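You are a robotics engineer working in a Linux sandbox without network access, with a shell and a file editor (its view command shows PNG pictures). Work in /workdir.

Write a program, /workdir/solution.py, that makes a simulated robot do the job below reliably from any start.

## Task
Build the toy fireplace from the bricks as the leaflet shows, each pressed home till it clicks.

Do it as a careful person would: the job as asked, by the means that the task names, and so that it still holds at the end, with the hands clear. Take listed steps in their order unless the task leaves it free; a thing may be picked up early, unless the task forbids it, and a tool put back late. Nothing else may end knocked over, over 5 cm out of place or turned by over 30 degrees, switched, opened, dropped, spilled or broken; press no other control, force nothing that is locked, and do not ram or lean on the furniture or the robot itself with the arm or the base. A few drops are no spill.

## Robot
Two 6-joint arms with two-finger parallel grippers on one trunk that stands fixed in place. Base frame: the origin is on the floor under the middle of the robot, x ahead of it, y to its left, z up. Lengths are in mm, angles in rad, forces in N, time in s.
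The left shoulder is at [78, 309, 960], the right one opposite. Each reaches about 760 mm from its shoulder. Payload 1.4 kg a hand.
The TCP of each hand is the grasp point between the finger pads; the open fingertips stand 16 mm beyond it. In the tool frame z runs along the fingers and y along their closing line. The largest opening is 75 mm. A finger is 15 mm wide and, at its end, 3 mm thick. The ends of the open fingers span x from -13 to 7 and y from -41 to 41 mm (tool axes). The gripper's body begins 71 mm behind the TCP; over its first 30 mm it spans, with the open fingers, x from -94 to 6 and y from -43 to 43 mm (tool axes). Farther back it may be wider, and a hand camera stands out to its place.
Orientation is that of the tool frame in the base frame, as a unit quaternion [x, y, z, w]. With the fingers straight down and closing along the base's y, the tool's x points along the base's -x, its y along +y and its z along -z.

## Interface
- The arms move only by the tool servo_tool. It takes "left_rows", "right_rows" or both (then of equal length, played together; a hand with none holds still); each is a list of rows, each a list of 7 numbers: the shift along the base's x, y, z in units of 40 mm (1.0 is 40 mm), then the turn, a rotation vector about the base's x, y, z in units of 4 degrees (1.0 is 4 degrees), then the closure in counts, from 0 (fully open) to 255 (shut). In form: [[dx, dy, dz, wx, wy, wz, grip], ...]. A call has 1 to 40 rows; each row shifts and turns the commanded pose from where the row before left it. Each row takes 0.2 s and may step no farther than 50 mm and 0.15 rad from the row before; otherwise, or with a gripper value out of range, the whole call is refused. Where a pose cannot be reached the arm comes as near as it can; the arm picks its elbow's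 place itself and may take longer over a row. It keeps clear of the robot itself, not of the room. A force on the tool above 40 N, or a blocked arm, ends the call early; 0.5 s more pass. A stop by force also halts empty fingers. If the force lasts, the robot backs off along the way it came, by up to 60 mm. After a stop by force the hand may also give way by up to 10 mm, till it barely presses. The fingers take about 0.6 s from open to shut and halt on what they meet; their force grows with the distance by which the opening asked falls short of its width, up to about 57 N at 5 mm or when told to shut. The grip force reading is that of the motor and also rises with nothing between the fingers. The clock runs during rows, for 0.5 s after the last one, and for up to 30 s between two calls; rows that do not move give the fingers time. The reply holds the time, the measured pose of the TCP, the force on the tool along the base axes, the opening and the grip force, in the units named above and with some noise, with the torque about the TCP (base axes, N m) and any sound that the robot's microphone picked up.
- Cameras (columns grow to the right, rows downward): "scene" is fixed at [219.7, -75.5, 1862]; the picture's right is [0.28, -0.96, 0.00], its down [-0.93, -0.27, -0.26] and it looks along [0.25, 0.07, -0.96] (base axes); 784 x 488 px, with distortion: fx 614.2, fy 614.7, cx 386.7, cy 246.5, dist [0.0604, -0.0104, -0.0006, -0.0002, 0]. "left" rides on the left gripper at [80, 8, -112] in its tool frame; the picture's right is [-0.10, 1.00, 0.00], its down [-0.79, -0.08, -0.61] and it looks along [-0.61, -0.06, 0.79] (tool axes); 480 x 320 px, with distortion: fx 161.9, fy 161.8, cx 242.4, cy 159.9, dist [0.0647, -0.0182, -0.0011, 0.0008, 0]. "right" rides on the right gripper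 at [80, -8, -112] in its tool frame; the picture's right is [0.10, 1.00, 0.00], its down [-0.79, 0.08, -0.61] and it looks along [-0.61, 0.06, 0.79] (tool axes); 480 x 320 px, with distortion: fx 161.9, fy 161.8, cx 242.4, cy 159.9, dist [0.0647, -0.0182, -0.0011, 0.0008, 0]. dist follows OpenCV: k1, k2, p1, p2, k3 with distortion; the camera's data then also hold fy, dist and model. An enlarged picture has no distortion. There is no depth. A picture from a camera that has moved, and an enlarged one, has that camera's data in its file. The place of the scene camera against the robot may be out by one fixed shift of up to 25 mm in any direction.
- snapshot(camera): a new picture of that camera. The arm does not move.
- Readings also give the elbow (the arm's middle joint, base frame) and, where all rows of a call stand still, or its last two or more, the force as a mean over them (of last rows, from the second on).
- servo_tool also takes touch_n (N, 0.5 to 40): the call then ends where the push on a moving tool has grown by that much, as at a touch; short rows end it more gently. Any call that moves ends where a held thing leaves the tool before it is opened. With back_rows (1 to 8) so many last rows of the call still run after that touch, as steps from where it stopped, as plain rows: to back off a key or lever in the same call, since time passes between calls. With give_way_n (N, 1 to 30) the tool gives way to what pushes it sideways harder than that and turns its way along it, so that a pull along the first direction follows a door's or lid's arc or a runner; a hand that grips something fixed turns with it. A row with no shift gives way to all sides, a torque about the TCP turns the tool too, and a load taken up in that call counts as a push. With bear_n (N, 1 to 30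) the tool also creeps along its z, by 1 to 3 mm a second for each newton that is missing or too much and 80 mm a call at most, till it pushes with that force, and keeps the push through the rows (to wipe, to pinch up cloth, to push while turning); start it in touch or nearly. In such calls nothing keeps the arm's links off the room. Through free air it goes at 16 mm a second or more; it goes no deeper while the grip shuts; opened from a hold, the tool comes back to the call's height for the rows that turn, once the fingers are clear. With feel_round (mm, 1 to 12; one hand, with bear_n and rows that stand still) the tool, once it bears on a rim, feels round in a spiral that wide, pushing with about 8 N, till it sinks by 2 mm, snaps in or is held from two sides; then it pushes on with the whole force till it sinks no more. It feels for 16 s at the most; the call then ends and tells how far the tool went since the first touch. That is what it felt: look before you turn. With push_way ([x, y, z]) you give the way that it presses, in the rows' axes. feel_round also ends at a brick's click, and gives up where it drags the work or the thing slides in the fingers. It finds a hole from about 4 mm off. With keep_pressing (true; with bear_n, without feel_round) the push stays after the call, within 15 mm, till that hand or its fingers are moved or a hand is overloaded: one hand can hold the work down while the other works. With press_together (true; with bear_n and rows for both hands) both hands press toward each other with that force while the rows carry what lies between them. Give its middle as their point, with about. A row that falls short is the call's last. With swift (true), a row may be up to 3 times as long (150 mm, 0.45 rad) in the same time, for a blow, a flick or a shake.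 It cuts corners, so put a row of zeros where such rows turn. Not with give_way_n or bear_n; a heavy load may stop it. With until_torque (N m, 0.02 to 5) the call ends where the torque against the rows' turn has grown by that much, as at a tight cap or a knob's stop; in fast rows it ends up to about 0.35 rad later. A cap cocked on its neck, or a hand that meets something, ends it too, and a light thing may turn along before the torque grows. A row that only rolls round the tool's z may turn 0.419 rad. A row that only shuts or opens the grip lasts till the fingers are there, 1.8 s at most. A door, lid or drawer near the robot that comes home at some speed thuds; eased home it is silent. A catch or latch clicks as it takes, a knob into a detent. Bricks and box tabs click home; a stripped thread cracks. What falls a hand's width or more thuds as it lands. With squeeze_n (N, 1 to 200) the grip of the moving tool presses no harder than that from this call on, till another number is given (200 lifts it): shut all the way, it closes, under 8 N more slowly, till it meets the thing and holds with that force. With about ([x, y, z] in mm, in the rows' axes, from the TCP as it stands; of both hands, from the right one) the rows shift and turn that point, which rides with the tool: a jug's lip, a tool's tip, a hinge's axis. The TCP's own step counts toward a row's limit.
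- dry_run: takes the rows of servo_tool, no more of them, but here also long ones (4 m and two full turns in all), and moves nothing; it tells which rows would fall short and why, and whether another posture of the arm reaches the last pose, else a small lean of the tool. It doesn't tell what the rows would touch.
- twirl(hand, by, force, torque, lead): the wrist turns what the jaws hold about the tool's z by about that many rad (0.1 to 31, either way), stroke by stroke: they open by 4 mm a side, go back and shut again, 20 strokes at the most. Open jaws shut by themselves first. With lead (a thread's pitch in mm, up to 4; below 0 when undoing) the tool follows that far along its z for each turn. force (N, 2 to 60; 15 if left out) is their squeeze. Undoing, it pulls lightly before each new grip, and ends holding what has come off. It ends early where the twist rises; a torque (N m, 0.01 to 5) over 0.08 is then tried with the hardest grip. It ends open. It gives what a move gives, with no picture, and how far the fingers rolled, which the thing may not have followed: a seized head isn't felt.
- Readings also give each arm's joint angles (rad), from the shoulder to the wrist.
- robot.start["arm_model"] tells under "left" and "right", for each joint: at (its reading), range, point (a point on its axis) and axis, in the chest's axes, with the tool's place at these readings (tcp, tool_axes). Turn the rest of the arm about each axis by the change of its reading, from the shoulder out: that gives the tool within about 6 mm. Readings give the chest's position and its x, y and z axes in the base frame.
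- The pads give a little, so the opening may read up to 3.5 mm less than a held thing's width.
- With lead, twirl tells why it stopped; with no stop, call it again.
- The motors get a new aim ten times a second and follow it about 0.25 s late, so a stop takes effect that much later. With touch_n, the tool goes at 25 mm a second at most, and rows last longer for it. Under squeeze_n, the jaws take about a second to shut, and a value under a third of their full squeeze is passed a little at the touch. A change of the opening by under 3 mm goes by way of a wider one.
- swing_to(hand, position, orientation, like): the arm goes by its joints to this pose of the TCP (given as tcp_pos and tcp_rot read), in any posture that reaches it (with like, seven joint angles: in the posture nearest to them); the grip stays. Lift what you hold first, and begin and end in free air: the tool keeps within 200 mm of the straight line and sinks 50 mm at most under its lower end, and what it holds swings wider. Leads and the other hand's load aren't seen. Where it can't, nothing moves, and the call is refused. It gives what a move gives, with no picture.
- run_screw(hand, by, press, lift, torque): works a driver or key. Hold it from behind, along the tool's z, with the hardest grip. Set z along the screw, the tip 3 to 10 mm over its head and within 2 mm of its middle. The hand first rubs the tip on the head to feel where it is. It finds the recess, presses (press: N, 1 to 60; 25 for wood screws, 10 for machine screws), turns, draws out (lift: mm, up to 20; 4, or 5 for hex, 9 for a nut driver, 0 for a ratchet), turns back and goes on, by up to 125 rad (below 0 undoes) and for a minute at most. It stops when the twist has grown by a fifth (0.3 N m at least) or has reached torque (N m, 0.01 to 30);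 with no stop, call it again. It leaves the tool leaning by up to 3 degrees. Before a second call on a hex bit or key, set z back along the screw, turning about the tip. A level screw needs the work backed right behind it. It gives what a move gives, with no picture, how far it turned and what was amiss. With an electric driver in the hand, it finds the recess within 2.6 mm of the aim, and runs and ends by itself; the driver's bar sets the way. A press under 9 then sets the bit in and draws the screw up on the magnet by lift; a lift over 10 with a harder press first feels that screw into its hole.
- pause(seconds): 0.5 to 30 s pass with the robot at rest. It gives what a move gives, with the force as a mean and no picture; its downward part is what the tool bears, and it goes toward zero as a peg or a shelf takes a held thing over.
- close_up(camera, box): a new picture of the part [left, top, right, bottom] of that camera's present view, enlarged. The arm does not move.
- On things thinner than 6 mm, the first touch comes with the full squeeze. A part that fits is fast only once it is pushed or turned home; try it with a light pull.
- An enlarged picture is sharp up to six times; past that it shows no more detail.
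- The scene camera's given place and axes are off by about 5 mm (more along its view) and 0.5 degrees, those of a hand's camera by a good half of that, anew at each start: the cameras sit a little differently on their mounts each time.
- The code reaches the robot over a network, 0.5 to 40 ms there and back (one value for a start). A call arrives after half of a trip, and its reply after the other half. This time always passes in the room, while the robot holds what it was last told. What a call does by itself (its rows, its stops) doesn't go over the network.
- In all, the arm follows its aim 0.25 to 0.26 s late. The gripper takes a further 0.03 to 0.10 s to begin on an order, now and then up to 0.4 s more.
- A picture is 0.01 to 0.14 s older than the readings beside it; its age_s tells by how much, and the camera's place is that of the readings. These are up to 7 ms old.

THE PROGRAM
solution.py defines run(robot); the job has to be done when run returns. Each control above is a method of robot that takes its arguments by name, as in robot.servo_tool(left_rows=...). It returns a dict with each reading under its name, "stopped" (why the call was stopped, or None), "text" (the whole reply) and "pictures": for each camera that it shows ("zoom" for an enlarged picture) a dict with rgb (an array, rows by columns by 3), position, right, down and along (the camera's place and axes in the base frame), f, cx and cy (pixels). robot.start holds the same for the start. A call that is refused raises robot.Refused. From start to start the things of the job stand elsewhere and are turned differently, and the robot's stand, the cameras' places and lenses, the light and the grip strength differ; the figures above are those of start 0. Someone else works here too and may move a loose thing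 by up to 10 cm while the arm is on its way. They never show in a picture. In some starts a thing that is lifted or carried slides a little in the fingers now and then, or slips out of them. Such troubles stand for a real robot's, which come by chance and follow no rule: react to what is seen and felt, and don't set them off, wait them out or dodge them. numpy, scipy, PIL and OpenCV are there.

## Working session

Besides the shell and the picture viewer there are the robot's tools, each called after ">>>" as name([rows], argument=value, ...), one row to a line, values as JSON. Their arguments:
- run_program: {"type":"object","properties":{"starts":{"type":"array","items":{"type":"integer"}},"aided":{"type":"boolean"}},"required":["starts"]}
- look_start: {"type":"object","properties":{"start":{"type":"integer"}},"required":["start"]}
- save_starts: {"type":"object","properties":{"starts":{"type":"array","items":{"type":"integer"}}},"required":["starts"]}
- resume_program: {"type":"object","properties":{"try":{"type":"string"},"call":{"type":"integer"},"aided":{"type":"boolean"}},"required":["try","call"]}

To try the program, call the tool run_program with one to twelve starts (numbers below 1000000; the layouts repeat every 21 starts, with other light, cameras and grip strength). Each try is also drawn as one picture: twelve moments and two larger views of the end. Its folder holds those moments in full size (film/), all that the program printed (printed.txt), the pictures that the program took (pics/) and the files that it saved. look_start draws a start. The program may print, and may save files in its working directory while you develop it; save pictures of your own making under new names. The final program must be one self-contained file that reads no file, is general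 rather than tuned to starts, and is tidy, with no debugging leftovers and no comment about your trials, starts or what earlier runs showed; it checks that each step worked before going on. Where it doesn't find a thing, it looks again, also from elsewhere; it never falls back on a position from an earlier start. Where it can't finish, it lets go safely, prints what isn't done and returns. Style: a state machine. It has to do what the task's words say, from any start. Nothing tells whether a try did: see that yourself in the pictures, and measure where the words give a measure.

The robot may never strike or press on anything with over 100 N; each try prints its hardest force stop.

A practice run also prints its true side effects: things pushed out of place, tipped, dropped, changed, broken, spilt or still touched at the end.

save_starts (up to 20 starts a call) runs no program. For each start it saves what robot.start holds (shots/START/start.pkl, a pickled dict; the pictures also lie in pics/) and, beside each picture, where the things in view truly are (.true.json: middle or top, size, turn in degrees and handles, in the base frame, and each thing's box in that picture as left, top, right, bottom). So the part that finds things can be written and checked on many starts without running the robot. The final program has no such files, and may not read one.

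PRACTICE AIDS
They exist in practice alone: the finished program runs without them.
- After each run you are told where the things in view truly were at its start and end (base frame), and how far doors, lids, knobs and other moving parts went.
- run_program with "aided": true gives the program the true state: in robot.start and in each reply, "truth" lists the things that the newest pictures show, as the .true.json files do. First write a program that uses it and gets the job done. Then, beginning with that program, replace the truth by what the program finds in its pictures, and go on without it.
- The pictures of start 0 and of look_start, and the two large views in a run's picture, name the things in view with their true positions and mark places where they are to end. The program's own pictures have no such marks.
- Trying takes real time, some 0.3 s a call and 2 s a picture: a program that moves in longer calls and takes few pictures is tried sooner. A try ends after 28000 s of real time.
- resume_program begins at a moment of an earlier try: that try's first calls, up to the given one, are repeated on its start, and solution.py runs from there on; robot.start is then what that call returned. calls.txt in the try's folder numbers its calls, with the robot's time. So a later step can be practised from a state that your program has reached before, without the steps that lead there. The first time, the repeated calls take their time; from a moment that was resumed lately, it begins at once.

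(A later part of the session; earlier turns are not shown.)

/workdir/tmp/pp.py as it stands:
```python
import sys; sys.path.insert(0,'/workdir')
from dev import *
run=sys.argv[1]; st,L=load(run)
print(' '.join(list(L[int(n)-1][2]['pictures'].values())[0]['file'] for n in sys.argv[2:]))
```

```bash
cd /workdir && cat src/f_plan.py
```

```text
# ---------------------------------------------------------------- planning

LEAD_IN = 3.2
HOVER = 32.0
NEVER = 1e6


class Grasp:
    """The hand's pose on a brick. It is tilted about the closing line, toward the camera's side if positive."""

    def __init__(self, spin, tilt, place, width, cost=0.0, firm=True):
        self.spin, self.tilt, self.width, self.firm = spin, tilt, width, firm
        self.cost = cost + (tilt / 30) ** 2
        self.tool = (shift(*place) @ turn(z=spin * DEG) @ shift(z=7 * abs(np.sin(tilt * DEG)))
                     @ turn(y=-tilt * DEG) @ FINGERS_DOWN @ shift(z=-TIP))


@functools.lru_cache(None)
def grasps_of(shape):
    """The ways to hold an upright brick by its sides, without those that its symmetry repeats.

    A hold by the ends of a long brick, or by the low front of a sloped one, does for shifting it but is not firm.
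    """
    found = []
    for spin, tilt in itertools.product(range(0, round(shape.period / DEG), 90), (0, 10, -10, 20, -20, 30, 40)):
        width = 2 * shape.half[1 - spin // 90 % 2]
        by_front = shape.form == "slope" and spin % 180 > 0
        heights = ((3.0, 0),) if shape.height == PLATE or by_front else ((9.5, 0), (12.8, 0.8))
        offsets = (0, 3.5, -3.5) if shape is WHITE else (0, 6, -6)
        if shape.form == "round":
            heights, offsets = ((9.5, 0),), (-1.5,)
        if width < 50 and not by_front:
            for offset, (height, cost) in itertools.product(offsets, heights):
                place = carry(turn(z=spin * DEG), (offset, 0, height))
                found.append(Grasp(spin, tilt, place, width, cost + abs(offset) / 20))
        elif width < WIDEST - 10:
            found.append(Grasp(spin, tilt, UP * heights[0][0], width, 2, firm=False))
    return found


def freehand(tool, width, cost=0.0):
    """A grasp with any pose of the hand."""
    grasp = Grasp(0, 0, (0, 0, 0), width, cost)
    grasp.tool = tool
    return grasp


def pinch_points(shape):
    """The middles, closing lines and widths at which the fingers get two opposite faces of a brick."""
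    inside = lambda points: np.min([solid.gap(points) for solid in shape.solids], 0).max() < 0
    ends = np.clip(shape.half - 8, 0, None)
    for closing, (width, end) in zip((np.eye(4), turn(z=np.pi / 2)), zip(2 * shape.half[::-1], ends)):
        pads = np.c_[COMPASS[:, 0] * 2, np.full(4, width / 2 - 0.8), COMPASS[:, 1] * 2.5]
        for along, height in itertools.product({-end, 0, end}, {PLATE / 2, shape.height / 2, shape.height - PLATE / 2}):
            T = closing @ shift(along, 0, height)
            if width < WIDEST - 10 and inside(carry(T, np.vstack([pads, -pads]))):
                yield T, width
    for x, y, _ in shape.studs if shape.form in ("slope", "arch") else ():
        if inside(np.array([(x, y, 1)])):
            yield shift(x, y, (shape.height + STUD_HEIGHT) / 2) @ turn(x=np.pi / 2), shape.height + STUD_HEIGHT


@functools.lru_cache(None)
def holds_of(shape):
    """The ways to hold a brick from any side. Those in which the pads cover little of it cost more."""
    found, spots = [], np.array([(x, 0, z) for z in np.arange(TIP - 1, -10, -2) for x in np.arange(5.5, z - 23, -2)])
    for (T, width), tilt, flip in itertools.product(pinch_points(shape), range(0, 360, 10), (0, np.pi)):
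        tool = T @ turn(y=tilt * DEG) @ turn(z=flip) @ shift(z=2 - TIP)
        pads = [carry(tool, spots + (0, side * (width / 2 - STUD_HEIGHT - 0.5), 0)) for side in (-1, 1)]
        cover = min(np.sum(np.min([solid.gap(pad) for solid in shape.solids], 0) < 0) for pad in pads)
        if cover > 8 and carry(inv(tool), shape.corners)[:, 2].min() > -30:
            found.append(freehand(tool, width, 40 / cover + width / 40))
    return found


def settled(shape, downs):
    """How far from upright (rad) a brick comes to rest when it is let go with these directions of its own downward."""
    corners = shape.hull.corners - shape.middle
    for _ in range(50):
        pivots = corners[(downs @ corners.T).argmax(-1)]
        downs = unit(downs - 2 * DEG * unit(pivots - downs * dot(pivots, downs)[..., None]))
    return np.arccos(-downs[..., 2])


@functools.lru_cache(None)
def releases_of(shape, grasp):
    """The best attitudes in which a hand can leave a brick on the table, each after a cost for how it will lie."""
    tools = np.array([turn(x=lean * DEG) @ turn(y=-tilt * DEG) @ FINGERS_DOWN for tilt in range(-60, 71, 10)
                      for lean in (0, 45, -45, 55, -55)[:5 if abs(tilt) < 30 else 1]])
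    places = tools @ inv(grasp.tool)
    feet = lowest(places, shape.hull.corners)
    drops = np.clip(feet - lowest(tools, hand_corners(grasp.width + 12)) + 1, 0, None)
    places[:, :3, 3] = -places[:, :3, :3] @ shape.middle
    places[:, 2, 3] += drops - lowest(places, shape.hull.corners)
    downs = -places[:, 2, :3]
    rests = settled(shape, unit(downs + 0.17 * np.vstack([np.eye(3), -np.eye(3)])[:, None])).mean(0)
    costs = 8 * rests + 4 * np.abs(rests - np.arccos(-downs[:, 2].clip(-1, 1))) + drops / 3 + 3 * (1 + tools[:, 2, 2])
    return [(costs[k], places[k]) for k in np.argsort(costs) if drops[k] < 10][:6]


def on_tiptoe(spin, tilt, place, width, cost):
    """A grasp in which the lowest parts of the fingertips, rather than their middles, are at the place."""
    return Grasp(spin, tilt, place + carry(turn(z=spin * DEG), (4.5 * np.sign(tilt), 0, 0)), width, cost)


@functools.lru_cache(None)
def presses_of(shape):
    """The ways to stand the fingertips on a brick's studs, each with the point that they bear on."""
    found, tops = [], shape.studs + UP * STUD_HEIGHT
    for spin, tilt in itertools.product(range(0, 360, 15 if shape.form == "round" else 90), (0, 10, -10, 20, 30)):
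        across = tops[:, spin // 90 % 2]
        rows = [tops[across == line] for line in np.unique(across)]
        width = {1: 0, 3: 2 * PITCH - 3}.get(len(rows[0]), PITCH - 3)
        for studs in rows + [tops] * (tilt == 0 and len(rows) % 2 == 0):
            found.append((on_tiptoe(spin, tilt, studs.mean(0), width, 0.5 * (width == 0)), studs.mean(0)))
    return found


STUD_GRIPS = [on_tiptoe(spin, tilt, (x, y, PLATE + 0.6), PITCH + 2 * STUD_RADIUS, np.hypot(x, y) / 60)
              for spin in range(0, 360, 90) for tilt in (0, 10, 20, 30, 40)
              for x, y in (itertools.product((-56, -24, 24, 56), (-32, 0, 32)) if spin % 180 == 0
                           else itertools.product((-64, -32, 0, 32, 64), (-40, -8, 8, 40)))]


@functools.lru_cache(None)
def neighbours_of(goal, built):
    """Points on all that stands higher than the studs which a brick goes onto."""
    points = skin_of(parts_of(built))
    return points[points[:, 2] > goal.place[2, 3] + STUD_HEIGHT + 0.5]


@functools.lru_cache(None)
def berth_of(goal, built):
    """The sidestep that keeps a brick farthest from its neighbours on its way down, and the gap that it leaves."""
    points, options = neighbours_of(goal, built), []
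    for step in 2.8 * np.array(list(itertools.product((0, 1, -1), (0, 1, -1), (0,)))):
        beside = np.abs(carry(inv(shift(*step) @ goal.place), points)[:, :2]) - goal.shape.half
        options.append((step, beside.max(1).min(initial=3.2)))
    return max(options, key=lambda option: option[1] - 0.1 * norm(option[0]))


def headroom(goal, built):
    """How high over its goal a brick is clear of all that is built."""
    top = max(place[2, 3] + shape.height for shape, place in parts_of(built)) + STUD_HEIGHT
    return top + 14 - goal.place[2, 3]


def blindness(shape, place, tool, things):
    """A cost for how much the things hide a brick from the camera of a hand at this pose."""
    view = shift(*-carry(tool, (80, 0, -112)))
    tops = carry(view @ place, (shape.studs[:, None] + COMPASS * 6).reshape(-1, 3) + UP * STUD_HEIGHT)
    return 12 * np.any([kind.hull.moved(view @ T).hides(tops, -0.5) for kind, T in things], 0).mean()


@functools.lru_cache(None)
def fittings(goal, built):
    """The holds with which the hand fits in at a goal: grasps, the brick's poses, openings to let go, and costs."""
    points, (sidestep, berth), found = neighbours_of(goal, built), berth_of(goal, built), []
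    for grasp, twin in itertools.product(grasps_of(goal.shape), goal.shape.twins):
        tool, options = shift(z=LEAD_IN * (goal.shape is HEARTH)) @ goal.place @ twin @ grasp.tool, []
        for spare, cost in ((9, 0), (5, 0.7)) if grasp.firm and grasp.tilt <= 30 else ():
            gap = min(clearance(tool, (grasp.width, grasp.width + spare), points, 0),
                      clearance(shift(*sidestep + 9 * UP) @ tool, (grasp.width,), points, 0))
            options += [(cost + max(0, 5 - gap) ** 2 / 5, grasp.width + spare)] * int(gap > 1.4)
        if options:
            cost, release = min(options)
            cost += 5 * (berth < 2) + grasp.cost + (grasp.tilt / 20) ** 2
            for drop in (0, BRICK) if goal.shape is CANDLE else (0,):
                cost += blindness(goal.shape, shift(z=-drop) @ goal.place, tool, parts_of(built))
            found.append((grasp, goal.place @ twin, release, cost))
    return sorted(found, key=lambda item: item[-1])


def fits_in(move, built):
    """Whether the hand, as it now holds the piece, has room to set it on its studs and to open."""
    tool = shift(z=LEAD_IN) @ move.target @ inv(move.held)
    return (lowest(inv(move.held), hand_corners(move.grasp.width)) > -1
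            and clearance(tool, (move.grasp.width, move.release), neighbours_of(move.goal, built), 0) > 0.3)


def strain(arm, tools, rise=HOVER):
    """The cost of reaching each pose from above; it grows toward the ends of the arm's reach, and where it failed."""
    room = np.minimum(arm.room(tools), arm.room(shift(z=rise) @ tools))
    usable = (room > 0.05) & (tools[..., 1, 3] * arm.outward > -150) & (intrusion(tools) == 0)
    misses = sum(((tools[..., :3, :3] * missed[:3, :3]).sum((-1, -2)) > 2.7)
                 & (norm(tools[..., :2, 3] - missed[:2, 3]) < 30) for missed in arm.missed)
    return np.where(usable, np.clip(0.2 - room, 0, 1) * 5 + 2.0 * misses ** 2, NEVER)


def at_spots(spots, yaws):
    poses = np.tile(np.array([turn(z=yaw) for yaw in yaws]), (len(spots), 1, 1, 1))
    poses[..., :3, 3] = spots[:, None]
    return poses


class Move:
    """One arm takes a piece from its pose to a target; with a goal, that target is on the base plate."""

    def __init__(self, arm, piece, grasp, start, opening, target, release, goal=None):
        self.arm, self.piece, self.grasp, self.start, self.opening = arm, piece, grasp, start, opening
        self.target, self.release, self.goal = target, release, goal
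        self.held, self.holding, self.placed, self.attitude = None, False, False, np.eye(4)
        self.carrier, self.flush, self.chances = arm, False, 7
        self.aside, self.cocked = np.zeros(3), np.zeros(2)


class Site:
    """What is known of the table, the base plate and the bricks, and the moves that this allows."""

    def __init__(self, arms, base):
        self.arms, self.table, self.plate = arms, Table(base[2, 3]), Piece(BASE, base)
        self.built, self.loose, self.lost, self.doubts = [], [], [], []
        self.dice = np.random.default_rng(1)

    def model(self):
        return [(shape, self.plate.place @ place) for shape, place in parts_of(self.built)]

    def when_needed(self, kind):
        """The site as it will be when the last brick of this kind is fetched."""
        site, last = copy.copy(self), max(k for k, goal in enumerate(GOALS) if goal.shape is kind)
        site.built = list(dict.fromkeys(self.built + GOALS[:last]))
        site.loose = [piece for piece in self.loose if any(goal.shape is piece.shape for goal in GOALS[last:])]
        return site

    def things(self, but=None):
        loose = [(piece.shape, piece.place) for piece in self.loose if piece is not but]
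        return loose if but is self.plate else self.model() + loose

    def in_sight(self, piece, tool):
        """Whether the camera of a hand at this pose sees all of the loose piece past the model."""
        return not blindness(piece.shape, shift(z=-piece.shape.height) @ piece.place, tool, self.model()[1:])

    def obstacles(self, but=None):
        fence = self.table.fence
        if but and but.fallen:
            fence = fence[norm(fence - but.middle) > 60]
        return np.vstack([skin_of(self.things(but)), fence])

    def first_hit(self, eye, spot):
        """Where a brick would lie, on the model or on the table, that the eye sees in front of a spot of the table."""
        line = eye + np.outer(np.linspace(0, 1, 100), spot - eye)
        inside = np.any([shape.hull.gap(carry(inv(place), line)) < 0 for shape, place in self.model()], 0)
        height = line[inside, 2].max(initial=spot[2]) + 11
        return line[np.abs(line[:, 2] - height).argmin()]

    def topmost(self):
        """The bricks of the model that bear no other."""
        def bears(goal, other):
            studs = carry(inv(other.place) @ goal.place, goal.shape.studs)
            return other.shape.hull.gap(studs + UP).min() < 0

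        return [goal for goal in self.built if not any(bears(goal, other) for other in self.built if other is not goal)]

    def loose_for(self, goal):
        return [piece for piece in self.loose if piece.shape is goal.shape and not piece.fallen]

    def spare(self, kind):
        """How many more loose bricks of this kind are known than are still needed."""
        needed = [goal.shape for goal in GOALS if goal not in self.built]
        return sum(piece.shape is kind for piece in self.loose) - needed.count(kind)

    def missing(self):
        return [kind for kind in KINDS if self.spare(kind) < 0]

    def enter(self, piece):
        skin = carry(piece.place, piece.shape.skin)
        self.loose = [other for other in self.loose if other.shape.hull.gap(carry(inv(other.place), skin)).min() > -2]
        self.loose.append(piece)
        self.doubts = [doubt for doubt in self.doubts if norm(doubt - piece.middle) > 30]

    def doubt(self, place):
        """Notes a place for a closer look, unless a known brick accounts for it."""
        if all(norm(place - other) > 30 for other in self.doubts + [piece.middle for piece in self.loose]):
            self.doubts.append(place)

    def lose(self, piece):
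        if piece in self.loose:
            self.loose.remove(piece)
        self.lost.append(piece)

    def leads(self):
        """The places where a missing brick may lie, the likeliest first."""
        last_seen = [np.r_[piece.middle[:2], self.table.level] for piece in self.lost if self.spare(piece.shape) < 0]
        return (self.doubts + last_seen)[::-1]

    def outlook(self, bases):
        """For poses of the base plate, the cost of building the rest there, and the goal to go on with at the first."""
        @functools.lru_cache(None)
        def cost(goal, built):
            best, tried = np.full(len(bases), NEVER), set()
            for grasp, place, _, own in fittings(goal, built):
< truncated lines 293-333 >
... - self.plate.middle)[:2])) @ self.plate.place)
        return not site.at_hand(piece)

    def free_spots(self, piece, keep_out=None):
        """Places on the table with room for the piece, and a cost for how cramped each is."""
        spots = self.table.places((self.table.inset > piece.shape.radius + 14)
                                  & (np.indices(self.table.top.shape) % 8 == 0).all(0))
        spots = spots[np.min([norm(spots[:, :2] - arm.chain.foot) for arm in self.arms], 0) < 570]
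        points = self.obstacles(piece) if keep_out is None else np.vstack([self.obstacles(), keep_out])
        berth = cKDTree(points[:, :2]).query(spots[:, :2])[0] - piece.shape.radius
        return spots[berth > 14], np.clip(45 - berth[berth > 14], 0, None) / 30

    def reach_map(self, shape, spots):
        """For each arm and grasp, the cost of reaching the shape at each spot, twin and yaw; and those poses."""
        poses = at_spots(spots, np.arange(24) * 15 * DEG).reshape(len(spots), len(shape.twins), -1, 4, 4)
        plain = {}
        for arm, grasp in itertools.product(self.arms, grasps_of(shape)):
            if (arm, grasp.spin, grasp.tilt) not in plain:
                cost = strain(arm, poses @ grasp.tool)
                plain[arm, grasp.spin, grasp.tilt] = np.where(cost < 0.4, 2 * cost, NEVER)
        return {(arm, grasp): plain[arm, grasp.spin, grasp.tilt]
                for arm in self.arms for grasp in grasps_of(shape)}, poses

    def set_down(self, piece, onward=None, keep_out=None):
        """The cheapest move that puts the piece down where it can be taken on; its cost comes first."""
        spots, cramped = self.free_spots(piece, keep_out)
        if piece.fallen or not len(spots):
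            return NEVER, None
        reach, poses = self.reach_map(piece.shape, spots)
        ahead = self.when_needed(piece.shape)
        points = np.vstack([self.obstacles(piece), skin_of(ahead.model())])
        detour = (2.5 + cramped + norm(spots - piece.middle) / 500 + norm(spots - self.plate.middle) / 500)[:, None]

        def posed(hold, spot, yaw):
            place = poses[spot, reach[hold][spot, :, yaw].argmin(), yaw]
            there, tool = Piece(piece.shape, place), place @ hold[1].tool
            if (clearance(tool, (hold[1].width, hold[1].width + 18), points, self.table.level) > 7
                    and ahead.in_sight(there, tool) and not self.shut_off(there)):
                return place
            return None

        for _ in range(2):
            takers = [hold for hold, cost in (onward or {}).items() if cost < NEVER]
            later = np.array([reach[hold].min(1) + hold[1].cost + onward[hold] for hold in takers] or [0 * detour])
            totals = {hold: cost.min(1) + later.min(0) + detour for hold, cost in reach.items()}
            onward = {hold: total.min() for hold, total in totals.items()}
            for cost, move in itertools.islice(self.picks([piece], onward), 8):
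                total = totals[move.arm, move.grasp]
                for spot, yaw in zip(*np.unravel_index(np.argsort(total, axis=None)[:80], total.shape)):
                    if total[spot, yaw] >= NEVER:
                        break
                    move.target = posed((move.arm, move.grasp), spot, yaw)
                    if move.target is not None and (
                            not takers or posed(takers[later[:, spot, yaw].argmin()], spot, yaw) is not None):
                        return cost, move
        return NEVER, None

    def resting_place(self, move):
        """Where the hand can easily put the piece down, the way it holds it; None if there is no such place."""
        (spots, cramped), points = self.free_spots(move.piece), self.obstacles(move.piece)
        places = at_spots(spots, np.arange(12) * 30 * DEG) @ move.attitude
        tools = places @ inv(move.held)
        cramped += np.abs(norm(spots[:, :2] - move.arm.chain.foot) - 420) / 200
        cramped += 40 / self.table.inset[self.table.cells(spots)]
        costs = strain(move.arm, tools) + cramped[:, None] + self.dice.uniform(0, 1, 12)
        for index in zip(*np.unravel_index(np.argsort(costs, axis=None)[:200], costs.shape)):
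            if costs[index] < NEVER and clearance(tools[index], (move.grasp.width, move.release), points, -NEVER) > 5:
                return places[index]
        return None

    def righting(self, piece):
        """The move that leaves a fallen brick nearest to upright, or at a handier place; None if no hand gets it."""
        starts = sorted(piece.place @ piece.shape.twins, key=lambda twin: abs(twin[2, 1]))
        points, level, options = self.obstacles(piece), self.table.level, []
        for start, grasp in itertools.product(starts[:len(starts) // 4 or 1], holds_of(piece.shape)):
            tool = start @ grasp.tool
            if tool[2, 2] > -0.6 or abs(tool[2, 1]) > 0.65:
                continue
            opening = first_of(width for width in np.minimum(grasp.width + np.array([18, 10]), WIDEST)
                               if lowest(tool, hand_corners(width)) > level + 1
                               and clearance(tool, (grasp.width, width), points, level) > 1.5)
            for arm in self.arms if opening else ():
                cost = strain(arm, np.array([tool, backed_off(tool, HOVER)]), 0).sum()
                cost += grasp.cost + 3 * abs(tool[2, 1]) + (opening < grasp.width + 11)
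                cost += blindness(piece.shape, start, tool, self.things(piece))
                for later, attitude in releases_of(piece.shape, grasp) if cost < NEVER else ():
                    move = Move(arm, piece, grasp, start, opening, None, min(grasp.width + 12, WIDEST))
                    move.held, move.attitude = inv(grasp.tool), attitude
                    options.append((cost + later, move))
        for _, move in sorted(options, key=lambda option: option[0]):
            move.target = self.resting_place(move)
            if move.target is not None:
                return move
        return None

    def fetch(self, goal):
        """The next move on the cheapest way of a loose brick to the goal; None if there is none."""
        pieces, ends, onward = self.loose_for(goal), {}, {}
        for (grasp, place, release, cost), arm in itertools.product(fittings(goal, frozenset(self.built)), self.arms):
            cost = cost + strain(arm, self.plate.place @ place @ grasp.tool, headroom(goal, self.built))
            if cost < onward.get((arm, grasp), NEVER):
                onward[arm, grasp], ends[arm, grasp] = cost, (place, release, goal)
        best = next(self.picks(pieces, onward), (NEVER, None))
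        if best[1]:
            best[1].target, best[1].release, best[1].goal = ends[best[1].arm, best[1].grasp]
        if onward and best[0] > min(onward.values()) + 3.5:
            best = min([best] + [self.set_down(piece, onward) for piece in pieces], key=lambda item: item[0])
        return best[1]

    def in_the_way(self, piece, target):
        """The outline that a piece sweeps on its slide to the target, and the other pieces within it."""
        way = [between(piece.place, target, t) for t in np.linspace(0, 1, 9)]
        swept = Solid(np.vstack([carry(place, piece.shape.corners) + rise * UP
                                 for place in way[1:] for rise in (-99, 99)]))
        blockers = [other for other in self.loose + [self.plate]
                    if other is not piece and swept.gap(carry(other.place, other.shape.skin)).min() < 7]
        return skin_of([(piece.shape, place) for place in way]), blockers

    def better_place(self, away_from=None):
        """The move that slides the base plate to where the rest is cheapest to build; its cost comes first."""
        base, grid = self.plate.place, np.arange(-200, 201, 20)
        spots = base[:3, 3] + np.array([(x, y, 0) for x in grid for y in grid])
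        if away_from:
            spots = spots[norm(spots - away_from.middle) > norm(base[:3, 3] - away_from.middle) + 35]
        spots = spots[np.min([norm(spots[:, :2] - arm.chain.foot) for arm in self.arms], 0) < 540]
        yaws = np.arange(-45, 46, 15) * DEG
        targets = at_spots(spots, yaw_of(base) + yaws).reshape(-1, 4, 4)
        costs = (4 + norm(spots - base[:3, 3])[:, None] / 40 + np.abs(yaws) * 3).ravel()
        corners = np.array([carry(target, BASE.corners) for target in targets])
        keep = self.table.inset[self.table.cells(corners)].min(1) > 18
        targets, costs = targets[keep], costs[keep]
        if not len(targets):
            return NEVER, None
        costs = costs + np.min([self.outlook(targets @ twin)[0] for twin in BASE.twins[:1 if self.built else 2]], 0)
        chosen = [k for k in np.argsort(costs)[:150] if costs[k] < NEVER]
        ranked = sorted((costs[k] + 2.5 * len(self.in_the_way(self.plate, targets[k])[1]), k) for k in chosen)
        points = np.vstack([self.obstacles(self.plate), skin_of(self.model()[1:])])
        grips = [grasp for grasp in STUD_GRIPS if clearance(base @ grasp.tool, (30,), points, self.table.level) > 4]
        tools, own = np.array([grasp.tool for grasp in grips]), np.array([grasp.cost for grasp in grips])
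        for cost, k in ranked if grips else ():
            reach = np.array([strain(arm, base @ tools) + strain(arm, targets[k] @ tools) + own for arm in self.arms])
            if reach.min() < NEVER:
                arm, grip = np.unravel_index(reach.argmin(), reach.shape)
                return cost, Move(self.arms[arm], self.plate, grips[grip], base, 28.2, targets[k], 29.0)
        return NEVER, None

    def raking(self, piece):
        """The next move toward drawing a piece nearer under the closed fingertips; None if there is none."""
        options, points, rest = [], self.obstacles(piece), copy.copy(self)
        rest.loose = [other for other in self.loose if other is not piece]
        top = carry(piece.place, piece.shape.hull.corners)
        top = np.r_[top[top[:, 2] > top[:, 2].max() - 2, :2].mean(0), top[:, 2].max()]
        for arm, veer, share in itertools.product(self.arms, range(-60, 61, 20), (1, 0.5)):
            out = top[:2] - arm.chain.foot
            facing = shift(*top) @ turn(z=np.arctan2(out[1], out[0]))
            pull = shift(*(facing @ turn(z=veer * DEG))[:3, 0] * -share * np.clip(norm(out) - 590, 50, 130))
            end, cost = pull @ piece.place, None
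            for tilt, roll in itertools.product(range(20, 61, 5), (90, -90)):
                tool = facing @ shift(x=4) @ turn(y=-tilt * DEG) @ turn(z=roll * DEG) @ FINGERS_DOWN @ shift(z=-TIP)
                way = np.array([between(tool, pull @ tool, t) for t in (0, 0.5, 1)])
                own = strain(arm, way[::2], 20).sum() + tilt / 15
                if own < NEVER and min(clearance(shift(z=4) @ T, (0,), points, self.table.level) for T in way) > 3:
                    if cost is None:
                        blockers = self.in_the_way(piece, end)[1]
                        cost = NEVER * (self.plate in blockers) + 3 * len(blockers) + abs(veer) / 40 + 3 * (1 - share)
                        cost += 2 * (not rest.at_hand(Piece(piece.shape, end)))
                    grasp = freehand(inv(piece.place) @ tool, 0)
                    own += cost + 5 * (not self.in_sight(piece, tool))
                    options.append((own, Move(arm, piece, grasp, piece.place, 0, end, 0)))
        best = [move for cost, move in sorted(options, key=lambda option: option[0])[:3] if cost < NEVER]
        return first_of(map(self.cleared, best))

    def pressing(self, move, tried):
        """The arm and the pose of its fingertips to push the piece home with: on its high side if it is cocked."""
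        points, options = skin_of(parts_of(self.built)), []
        high = unit(move.cocked) * min(150 * norm(move.cocked), 12)
        for arm, (grasp, point) in itertools.product(self.arms, presses_of(move.goal.shape)):
            tool = self.plate.place @ move.target @ grasp.tool
            cost = strain(arm, tool, headroom(move.goal, self.built)) + grasp.cost + 2 * (arm is not move.arm)
            cost += norm(point[:2] - high) / 3 + 1.5 * tried.count(grasp)
            if cost < NEVER and clearance(move.target @ grasp.tool, (grasp.width,), points, 0) > 2:
                cost += blindness(move.goal.shape, move.target, move.target @ grasp.tool, parts_of(self.built))
                options.append((cost + 0.3 * norm(to_twist(inv(arm.tool) @ tool)[3:]), arm, grasp))
        if not options:
            raise Trouble(f"no fingertip gets onto the {move.goal.shape.name}")
        return min(options, key=lambda option: option[0])[1:]

    def cleared(self, slide):
        """The slide if its way is free, else a move that takes a brick out of its way."""
        swept, blockers = self.in_the_way(slide.piece, slide.target)
        return self.set_down(blockers[0], keep_out=swept)[1] if blockers else slide

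    def bring_in(self, piece):
        """A move that helps to get at a piece that no hand can take up: it is raked, or the base plate makes room."""
        move = self.raking(piece)
        if move is None and norm(piece.middle - self.plate.middle) < 200:
            slide = self.better_place(away_from=piece)[1]
            return slide and self.cleared(slide)
        return move

    def make_room(self):
        """A move that takes a brick off the part of the table where one arm hands over to the other."""
        spots = self.table.places(self.table.inset > 40)
        middle = spots[np.max([norm(spots[:, :2] - arm.chain.foot) for arm in self.arms], 0).argmin()]
        zone = spots[norm(spots - middle) < 90]
        crowd = sorted(self.loose, key=lambda piece: norm(piece.middle - middle))
        return first_of(self.set_down(piece, keep_out=zone)[1] for piece in crowd if norm(piece.middle - middle) < 100)

    def next_move(self):
        """What to do next toward the leaflet's next brick; None if nothing helps."""
        fallen = [piece for piece in self.loose if piece.fallen]
        move = first_of(map(self.righting, fallen)) or first_of(map(self.bring_in, fallen))
        if move:
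            return move
        if not self.built:
            ways = self.plate.place @ BASE.twins
            self.plate.place = ways[np.argmin(self.outlook(ways)[0] - ways[:, 0, 1])]
        (cost,), goal = self.outlook(self.plate.place[None])
        if cost > (NEVER if self.built else 10):
            better, slide = self.better_place()
            move = self.cleared(slide) if better < cost else None
            if move:
                return move
        hemmed_in = (piece for piece in self.loose if not piece.fallen and self.shut_off(piece))
        return (first_of(self.set_down(piece)[1] or self.bring_in(piece) for piece in hemmed_in)
                or self.fetch(goal)
                or first_of(self.bring_in(piece) for piece in self.loose_for(goal) if not self.at_hand(piece))
                or self.make_room())
```

```bash
cd /workdir && cat lg.sh; ./lg.sh 041_start2003 415 455 | cut -c1-220; ./lg.sh 041_start2005 296 341 | cut -c1-220 | head -60
```

```text
#!/bin/bash
# lg.sh run from to : log lines between call numbers
awk -v a=$2 -v b=$3 '{n=$1+0; if(n>0) c=n; if(c>=a&&c<=b) print}' /workdir/runs/$1/log.txt | sed -e 's/^ */ /' -e 's/-0\.0\b/0/g' -e 's/\b0\.\([0-9]\)/.\1/g'
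 416 gauge [.77 .86] [1.07 -2.38 11.35] [0 .0 .3] [369.8 -21.6 740.9] 89.6 H [-.3 -.1 .8 -.1 .1 .2]
 416 CARRY -> SEAT
 418 gauge [.77 .84] [-.01 -.69 7.56] [.1 .0 .4] [369.9 -22.0 741.0] 89.5 H [-.3 -.1 .7 0 .1 .2]
 420 gauge [.77 .83] [-.14 -.29 2.70] [-.1 .1 0] [371.3 -22.3 740.7] 89.5 H [-.2 -.1 .6 -.1 0 .2]
 421 push 7 []
 422 gauge [.77 .81] [-.16 -.14 -.26] [.0 0 -.1] [371.8 -22.3 740.3] 89.5 H [-.3 -.1 .8 -.1 0 .3]
 423 rock 8 ['click']
 426 SEAT -> CHECK
 427 gauge [.77 .43 .85] [-.27 -.32 -.24] [-.6 .7 -.4] [369.7 -21.6 741.4] 89.6
 427 CHECK -> CHOOSE
 427 CHOOSE -> PICK
 ===== 8 red 2x2 brick left spin 0 tilt 40 [.0 .0 14.0] [203 62 -145] [240 -60 -120]
 430 sight [.89] [-.9 -.4 31.2 -.3 .4 .3] z .5
 432 sight [.85] [.2 -.6 12.8 0 .1 -.3] z .6
 play 433 left ["left hand out of reach, approached as far as the arm can: row 2 (row 2: the arm would meet the robot's body; short by 4.0 mm and .0 rad)"]
 433 PICK -> None
 !! PICK: the left arm fell short
 435 RECOVER -> CHOOSE
 435 CHOOSE -> PICK
 ===== 8 red 2x2 brick left spin 0 tilt 40 [.0 .0 14.0] [203 63 -145] [240 -60 -90]
 437 sight [.90] [-.2 .2 31.9 .1 .2 -.2] z .4
 439 sight [.86] [-.6 .9 13.1 .1 .2 0] z .6
 play 440 left ["left hand out of reach, approached as far as the arm can: row 3 (row 3: the arm would meet the robot's body; short by 4.0 mm and .0 rad)"]
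 440 PICK -> None
 !! PICK: the left arm fell short
 442 RECOVER -> CHOOSE
 442 CHOOSE -> PICK
 ===== 8 red 2x2 brick left spin 0 tilt 40 [.0 .0 14.0] [203 63 -146] [240 -60 -90]
 444 sight [.89] [-.3 -.6 31.6 0 .2 0] z .6
 446 sight [.86] [-.3 .3 14.3 -.1 .2 .2] z .4
 play 447 left ["left hand out of reach, approached as far as the arm can: row 2 (row 2: the arm would meet the robot's body; short by 4.0 mm and .0 rad)"]
 447 PICK -> None
 !! PICK: the left arm fell short
 449 RECOVER -> CHOOSE
 449 CHOOSE -> PICK
 ===== 8 red 2x2 brick left spin 0 tilt 40 [.0 .0 14.0] [203 63 -146] [240 -60 -90]
 451 sight [.90] [-.5 1.0 32.5 -.1 .2 .0] z .4
 453 sight [.86] [-1.0 .8 14.1 0 .2 .2] z .3
 play 454 left ["left hand out of reach, approached as far as the arm can: row 3 (row 3: the arm would meet the robot's body; short by 4.0 mm and .0 rad)"]
 454 PICK -> None
 !! PICK: the left arm fell short
 296 sight [.91] [1.7 2.7 34.6 .5 -.4 .1] z -.2
 298 sight [.88] [.3 .9 12.1 .0 -.1 .2] z 0
 300 sight [.90] [-.1 .2 -.5 0 .0 .2] z -.1
 302 PICK -> CARRY
 304 CARRY -> None
 !! CARRY: TEST DROP of beige 2x3 plate at [464 -146 814]
 306 RECOVER -> CHOOSE
 306 CHOOSE -> SEARCH
 310 any ['beige 2x3 plate'] [367 11 746] [.73] h 2.2
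 311 any ['beige 2x3 plate'] [419 -227 746] [.27] h -12.6
 312 any ['beige 2x3 plate'] [448 -147 748] [.92] h -.4 beige 2x3 plate [453.3 -148.3 744.8] lean 22 True
 312 SEARCH -> CHOOSE
 loose 15 missing [] doubts ['[892 117]', '[646 -55]', '[706 78]', '[429 -229]', '[458 82]', '[517 42]', '[458 -286]', '[531 -382]', '[478 111]', '[546 -8]', '[612 39]', '[375 19]', '[468 19]', '[549 141]', '[505 320]']
 312 CHOOSE -> PICK
 ===== 4 red 2x2 brick right spin 0 tilt 0 [.0 .0 9.5] [365 48 119] [380 -220 30]
 314 sight [.89] [1.2 3.0 30.8 -.3 .2 -.2] z 1.5
 316 sight [.86] [.9 1.2 18.3 -.3 .2 0] z 1.7
 318 sight [.81] [.3 .4 1.0 .0 .2 -.1] z 1.7
 320 PICK -> SET_DOWN
 322 hand [.89] [.3 .1 .3 .1 -.7 .1] w 30.4
 326 sight [.91] [.6 -.1 29.8 .1 .5 -.2] z 0
 326 SET_DOWN -> CHOOSE
 326 CHOOSE -> PICK
 ===== 4 yellow round brick right spin 0 tilt 0 [-1.5 .0 9.5] [431 -42 -0] [560 -280 105]
 328 sight [.82] [-.7 .2 33.8 .3 .0 .4] z .8
 330 sight [.81] [-.1 -.4 18.2 -.1 -.1 0] z 1.4
 332 sight [.79] [.1 -.2 -.1 -.1 0 0] z 1.7
 334 PICK -> SET_DOWN
 336 hand [.75] [0 0 .0 .2 .0 .0] w 14.4
 340 sight [.76] [.4 1.9 28.0 -.4 -.1 -.1] z 1.4
 340 SET_DOWN -> CHOOSE
 340 CHOOSE -> None
 !! CHOOSE: no way is found to go on
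 340 RECOVER -> CHOOSE
 340 CHOOSE -> None
 !! CHOOSE: no way is found to go on
 340 RECOVER -> CHOOSE
 340 CHOOSE -> None
 !! CHOOSE: no way is found to go on
 340 RECOVER -> CHOOSE
 340 CHOOSE -> None
 !! CHOOSE: no way is found to go on
 340 RECOVER -> CHOOSE
 340 CHOOSE -> None
 !! CHOOSE: no way is found to go on
 340 RECOVER -> CHOOSE
 340 CHOOSE -> None
 !! CHOOSE: no way is found to go on
 340 RECOVER -> CHOOSE
 340 CHOOSE -> None
 !! CHOOSE: no way is found to go on
 340 RECOVER -> CHOOSE
 340 CHOOSE -> None
 !! CHOOSE: no way is found to go on
 340 RECOVER -> CHOOSE
 340 CHOOSE -> None
 !! CHOOSE: no way is found to go on
 340 RECOVER -> CHOOSE
 340 CHOOSE -> None
 !! CHOOSE: no way is found to go on
```

```bash
cd /workdir && ./py mont.py 2 700 $(./py tmp/pp.py 041_start2005 312) $(./py tmp/pp.py 041_start2003 430) $(ls runs/041_start2002/pics/*_zoom.png | sort -V | tail -2); ./lg.sh 041_start2002 140 215 | cut -c1-200; sed -n 290,336p src/f_plan.py
```

```text
 142 sight [.86] [-.8 -1.4 34.2 0 0 .0] z 1.2
 144 sight [.84] [.2 .2 18.0 0 0 .0] z 1.2
 146 sight [.81] [.1 .3 1.4 .1 -.1 0] z .9
 148 PICK -> CARRY
 150 CARRY -> None
 !! CARRY: TEST DROP of black 1x4 brick at [527 144 816]
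 152 RECOVER -> PRESS
 154 gauge [.73 .21 .25] False [0 0 .0] [487.1 145.6 744.8] -93.3
 154 PRESS -> None
 !! PRESS: the black 1x4 brick is not seen at its place
 156 RECOVER -> CHOOSE
 156 CHOOSE -> SEARCH
 160 any ['black 1x4 brick'] [501 147 766] [.78] h 13.1 black 1x4 brick [502.1 145.0 766.2] lean 93 True
 161 any ['black 1x4 brick'] [672 220 755] [.74] h -14.8
 162 any ['black 1x4 brick'] [648 134 755] [.76] h -3.1
 162 SEARCH -> CHOOSE
 loose 18 missing [] doubts ['[804 -155]', '[617 -126]']
 162 CHOOSE -> PICK
 ===== 1 black 1x4 brick left spin 0 tilt 0 [.0 1.5 8.3] [513 144 65] [420 516 -0]
 fallen: w 63 tool 43>30 piece 93>20
 164 sight [.81] [-.6 -34.8 0 -1.7 .2 -.7] z 18.8
 166 sight [.84] [.0 -16.2 -.3 -.7 0 -.2] z 18.2
 168 sight [.86] [.5 .7 -1.0 -.4 .1 -.2] z 18.3
 170 PICK -> TUMBLE
 172 hand [.89] [0 -.3 1.4 .2 -.2 .1] w 63.1
 175 TUMBLE -> CHOOSE
 175 CHOOSE -> SEARCH
 179 id [428 533] ('black 1x4 brick', '[419.3 520.1 744.8 2.0]')
 179 SEARCH -> CHOOSE
 loose 18 missing [] doubts ['[804 -155]', '[617 -126]']
 179 CHOOSE -> PICK
 ===== 1 black 1x4 brick left spin 0 tilt 40 [.0 .0 14.0] [419 520 2] [400 500 0]
 181 sight [.86] [1.8 -.1 31.8 -.1 .1 .2] z .5
 183 sight [.87] [0 -.4 14.5 -.1 .0 .2] z .6
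 185 sight [.88] [.1 -.2 .2 -.2 .3 0] z .6
 187 PICK -> SET_DOWN
 189 hand [.81] [-.4 .2 -.3 .4 -.1 .1] w 14.4
 193 sight [.88] [.6 -.4 32.5 -.2 -.1 -.2] z .7
 193 SET_DOWN -> CHOOSE
 193 CHOOSE -> PICK
 ===== 1 black 1x4 brick left spin 0 tilt 0 [.0 .0 9.5] [401 499 -0] GOAL
 195 sight [.90] [-.7 .6 33.8 .1 -.2 -.1] z -.4
 197 sight [.88] [-.4 .8 19.8 .1 -.2 -.1] z -.2
 199 sight [.85] [.0 -.8 -1.3 0 -.1 -.3] z .3
 201 PICK -> CARRY
 203 hand [.75] [-.2 -.1 1.4 .0 .3 .5] w 14.6
 204 model [.78] [487.3 145.3 745.3] -93.4
 206 gauge [.82 .71 .71] [-.36 -1.02 10.33] [0 .4 -.5] [487.4 145.7 745.3] -93.4 H [-.2 .0 1.5 .4 .4 -.1]
 206 CARRY -> SEAT
 208 gauge [.82 .75 .75] [.58 1.11 8.57] [.3 0 0] [487.3 146.2 744.6] -93.3 H [-.1 0 1.2 .3 .3 .2]
 210 gauge [.82 .78 .78] [-.01 -.05 3.28] [-.2 -.3 .1] [487.0 145.6 744.4] -93.3 H [0 0 1.3 .1 .2 .3]
 211 push 2 ['click']
 214 SEAT -> CHECK
 215 gauge [.82 .84 .84] [.41 -.20 -.41] [-.3 -.3 .0] [487.5 146.5 744.7] -93.2
 215 CHECK -> CHOOSE
 215 CHOOSE -> PICK
 ===== 2 orange sloped brick right spin 0 tilt 0 [.0 .0 9.5] [474 -252 96] [460 0 135]
        def cost(goal, built):
            best, tried = np.full(len(bases), NEVER), set()
            for grasp, place, _, own in fittings(goal, built):
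                kind = grasp.tilt, round(yaw_of(place @ turn(z=grasp.spin * DEG)) / (45 * DEG))
                todo = best > own
                if kind not in tried and todo.any():
                    tried.add(kind)
                    reach = np.min([strain(arm, bases[todo] @ (place @ grasp.tool), headroom(goal, built))
                                    for arm in self.arms], 0)
                    best[todo] = np.minimum(best[todo], own + reach)
            return best

        total, next_goal, built = 0, None, frozenset(self.built)
        for step in LEAFLET:
            orders = list(itertools.permutations([goal for goal in step if goal not in built]))
            if orders[0]:
                costs = np.array([sum(cost(goal, built.union(order[:k])) for k, goal in enumerate(order))
                                  for order in orders])
                total, next_goal = total + costs.min(0), next_goal or orders[costs[:, 0].argmin()][0]
            built = built.union(step)
        return total, next_goal

    def picks(self, pieces, onward):
        """The ways to take up one of the pieces, cheapest first, given the onward cost for each arm and grasp."""
        options = []
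        for piece, ((arm, grasp), later) in itertools.product(pieces, onward.items()):
            starts = piece.place @ piece.shape.twins
            costs = strain(arm, starts @ grasp.tool) + grasp.cost + later + piece.failures
            options += [(cost, arm, piece, grasp, start) for cost, start in zip(costs, starts) if cost < NEVER]
        points = {piece: self.obstacles(piece) for piece in pieces}
        for cost, arm, piece, grasp, start in sorted(options, key=lambda option: option[0])[:400]:
            for spare, margin in ((18, 4), (10, 2)) if self.in_sight(piece, start @ grasp.tool) else ():
                opening = min(grasp.width + spare, WIDEST)
                if clearance(start @ grasp.tool, (grasp.width, opening), points[piece], self.table.level) > margin:
                    yield cost, Move(arm, piece, grasp, start, opening, None, min(grasp.width + 12, WIDEST))
                    break

    def at_hand(self, piece):
        return any(self.picks([piece], dict.fromkeys(itertools.product(self.arms, grasps_of(piece.shape)), 0)))

    def shut_off(self, piece):
        """Whether no hand will get at the piece when its turn comes, should the model creep a little toward it."""
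        site = self.when_needed(piece.shape)
        site.plate = Piece(BASE, shift(*12 * unit((piece.middle - self.plate.middle)[:2])) @ self.plate.place)
        return not site.at_hand(piece)

    def free_spots(self, piece, keep_out=None):
```

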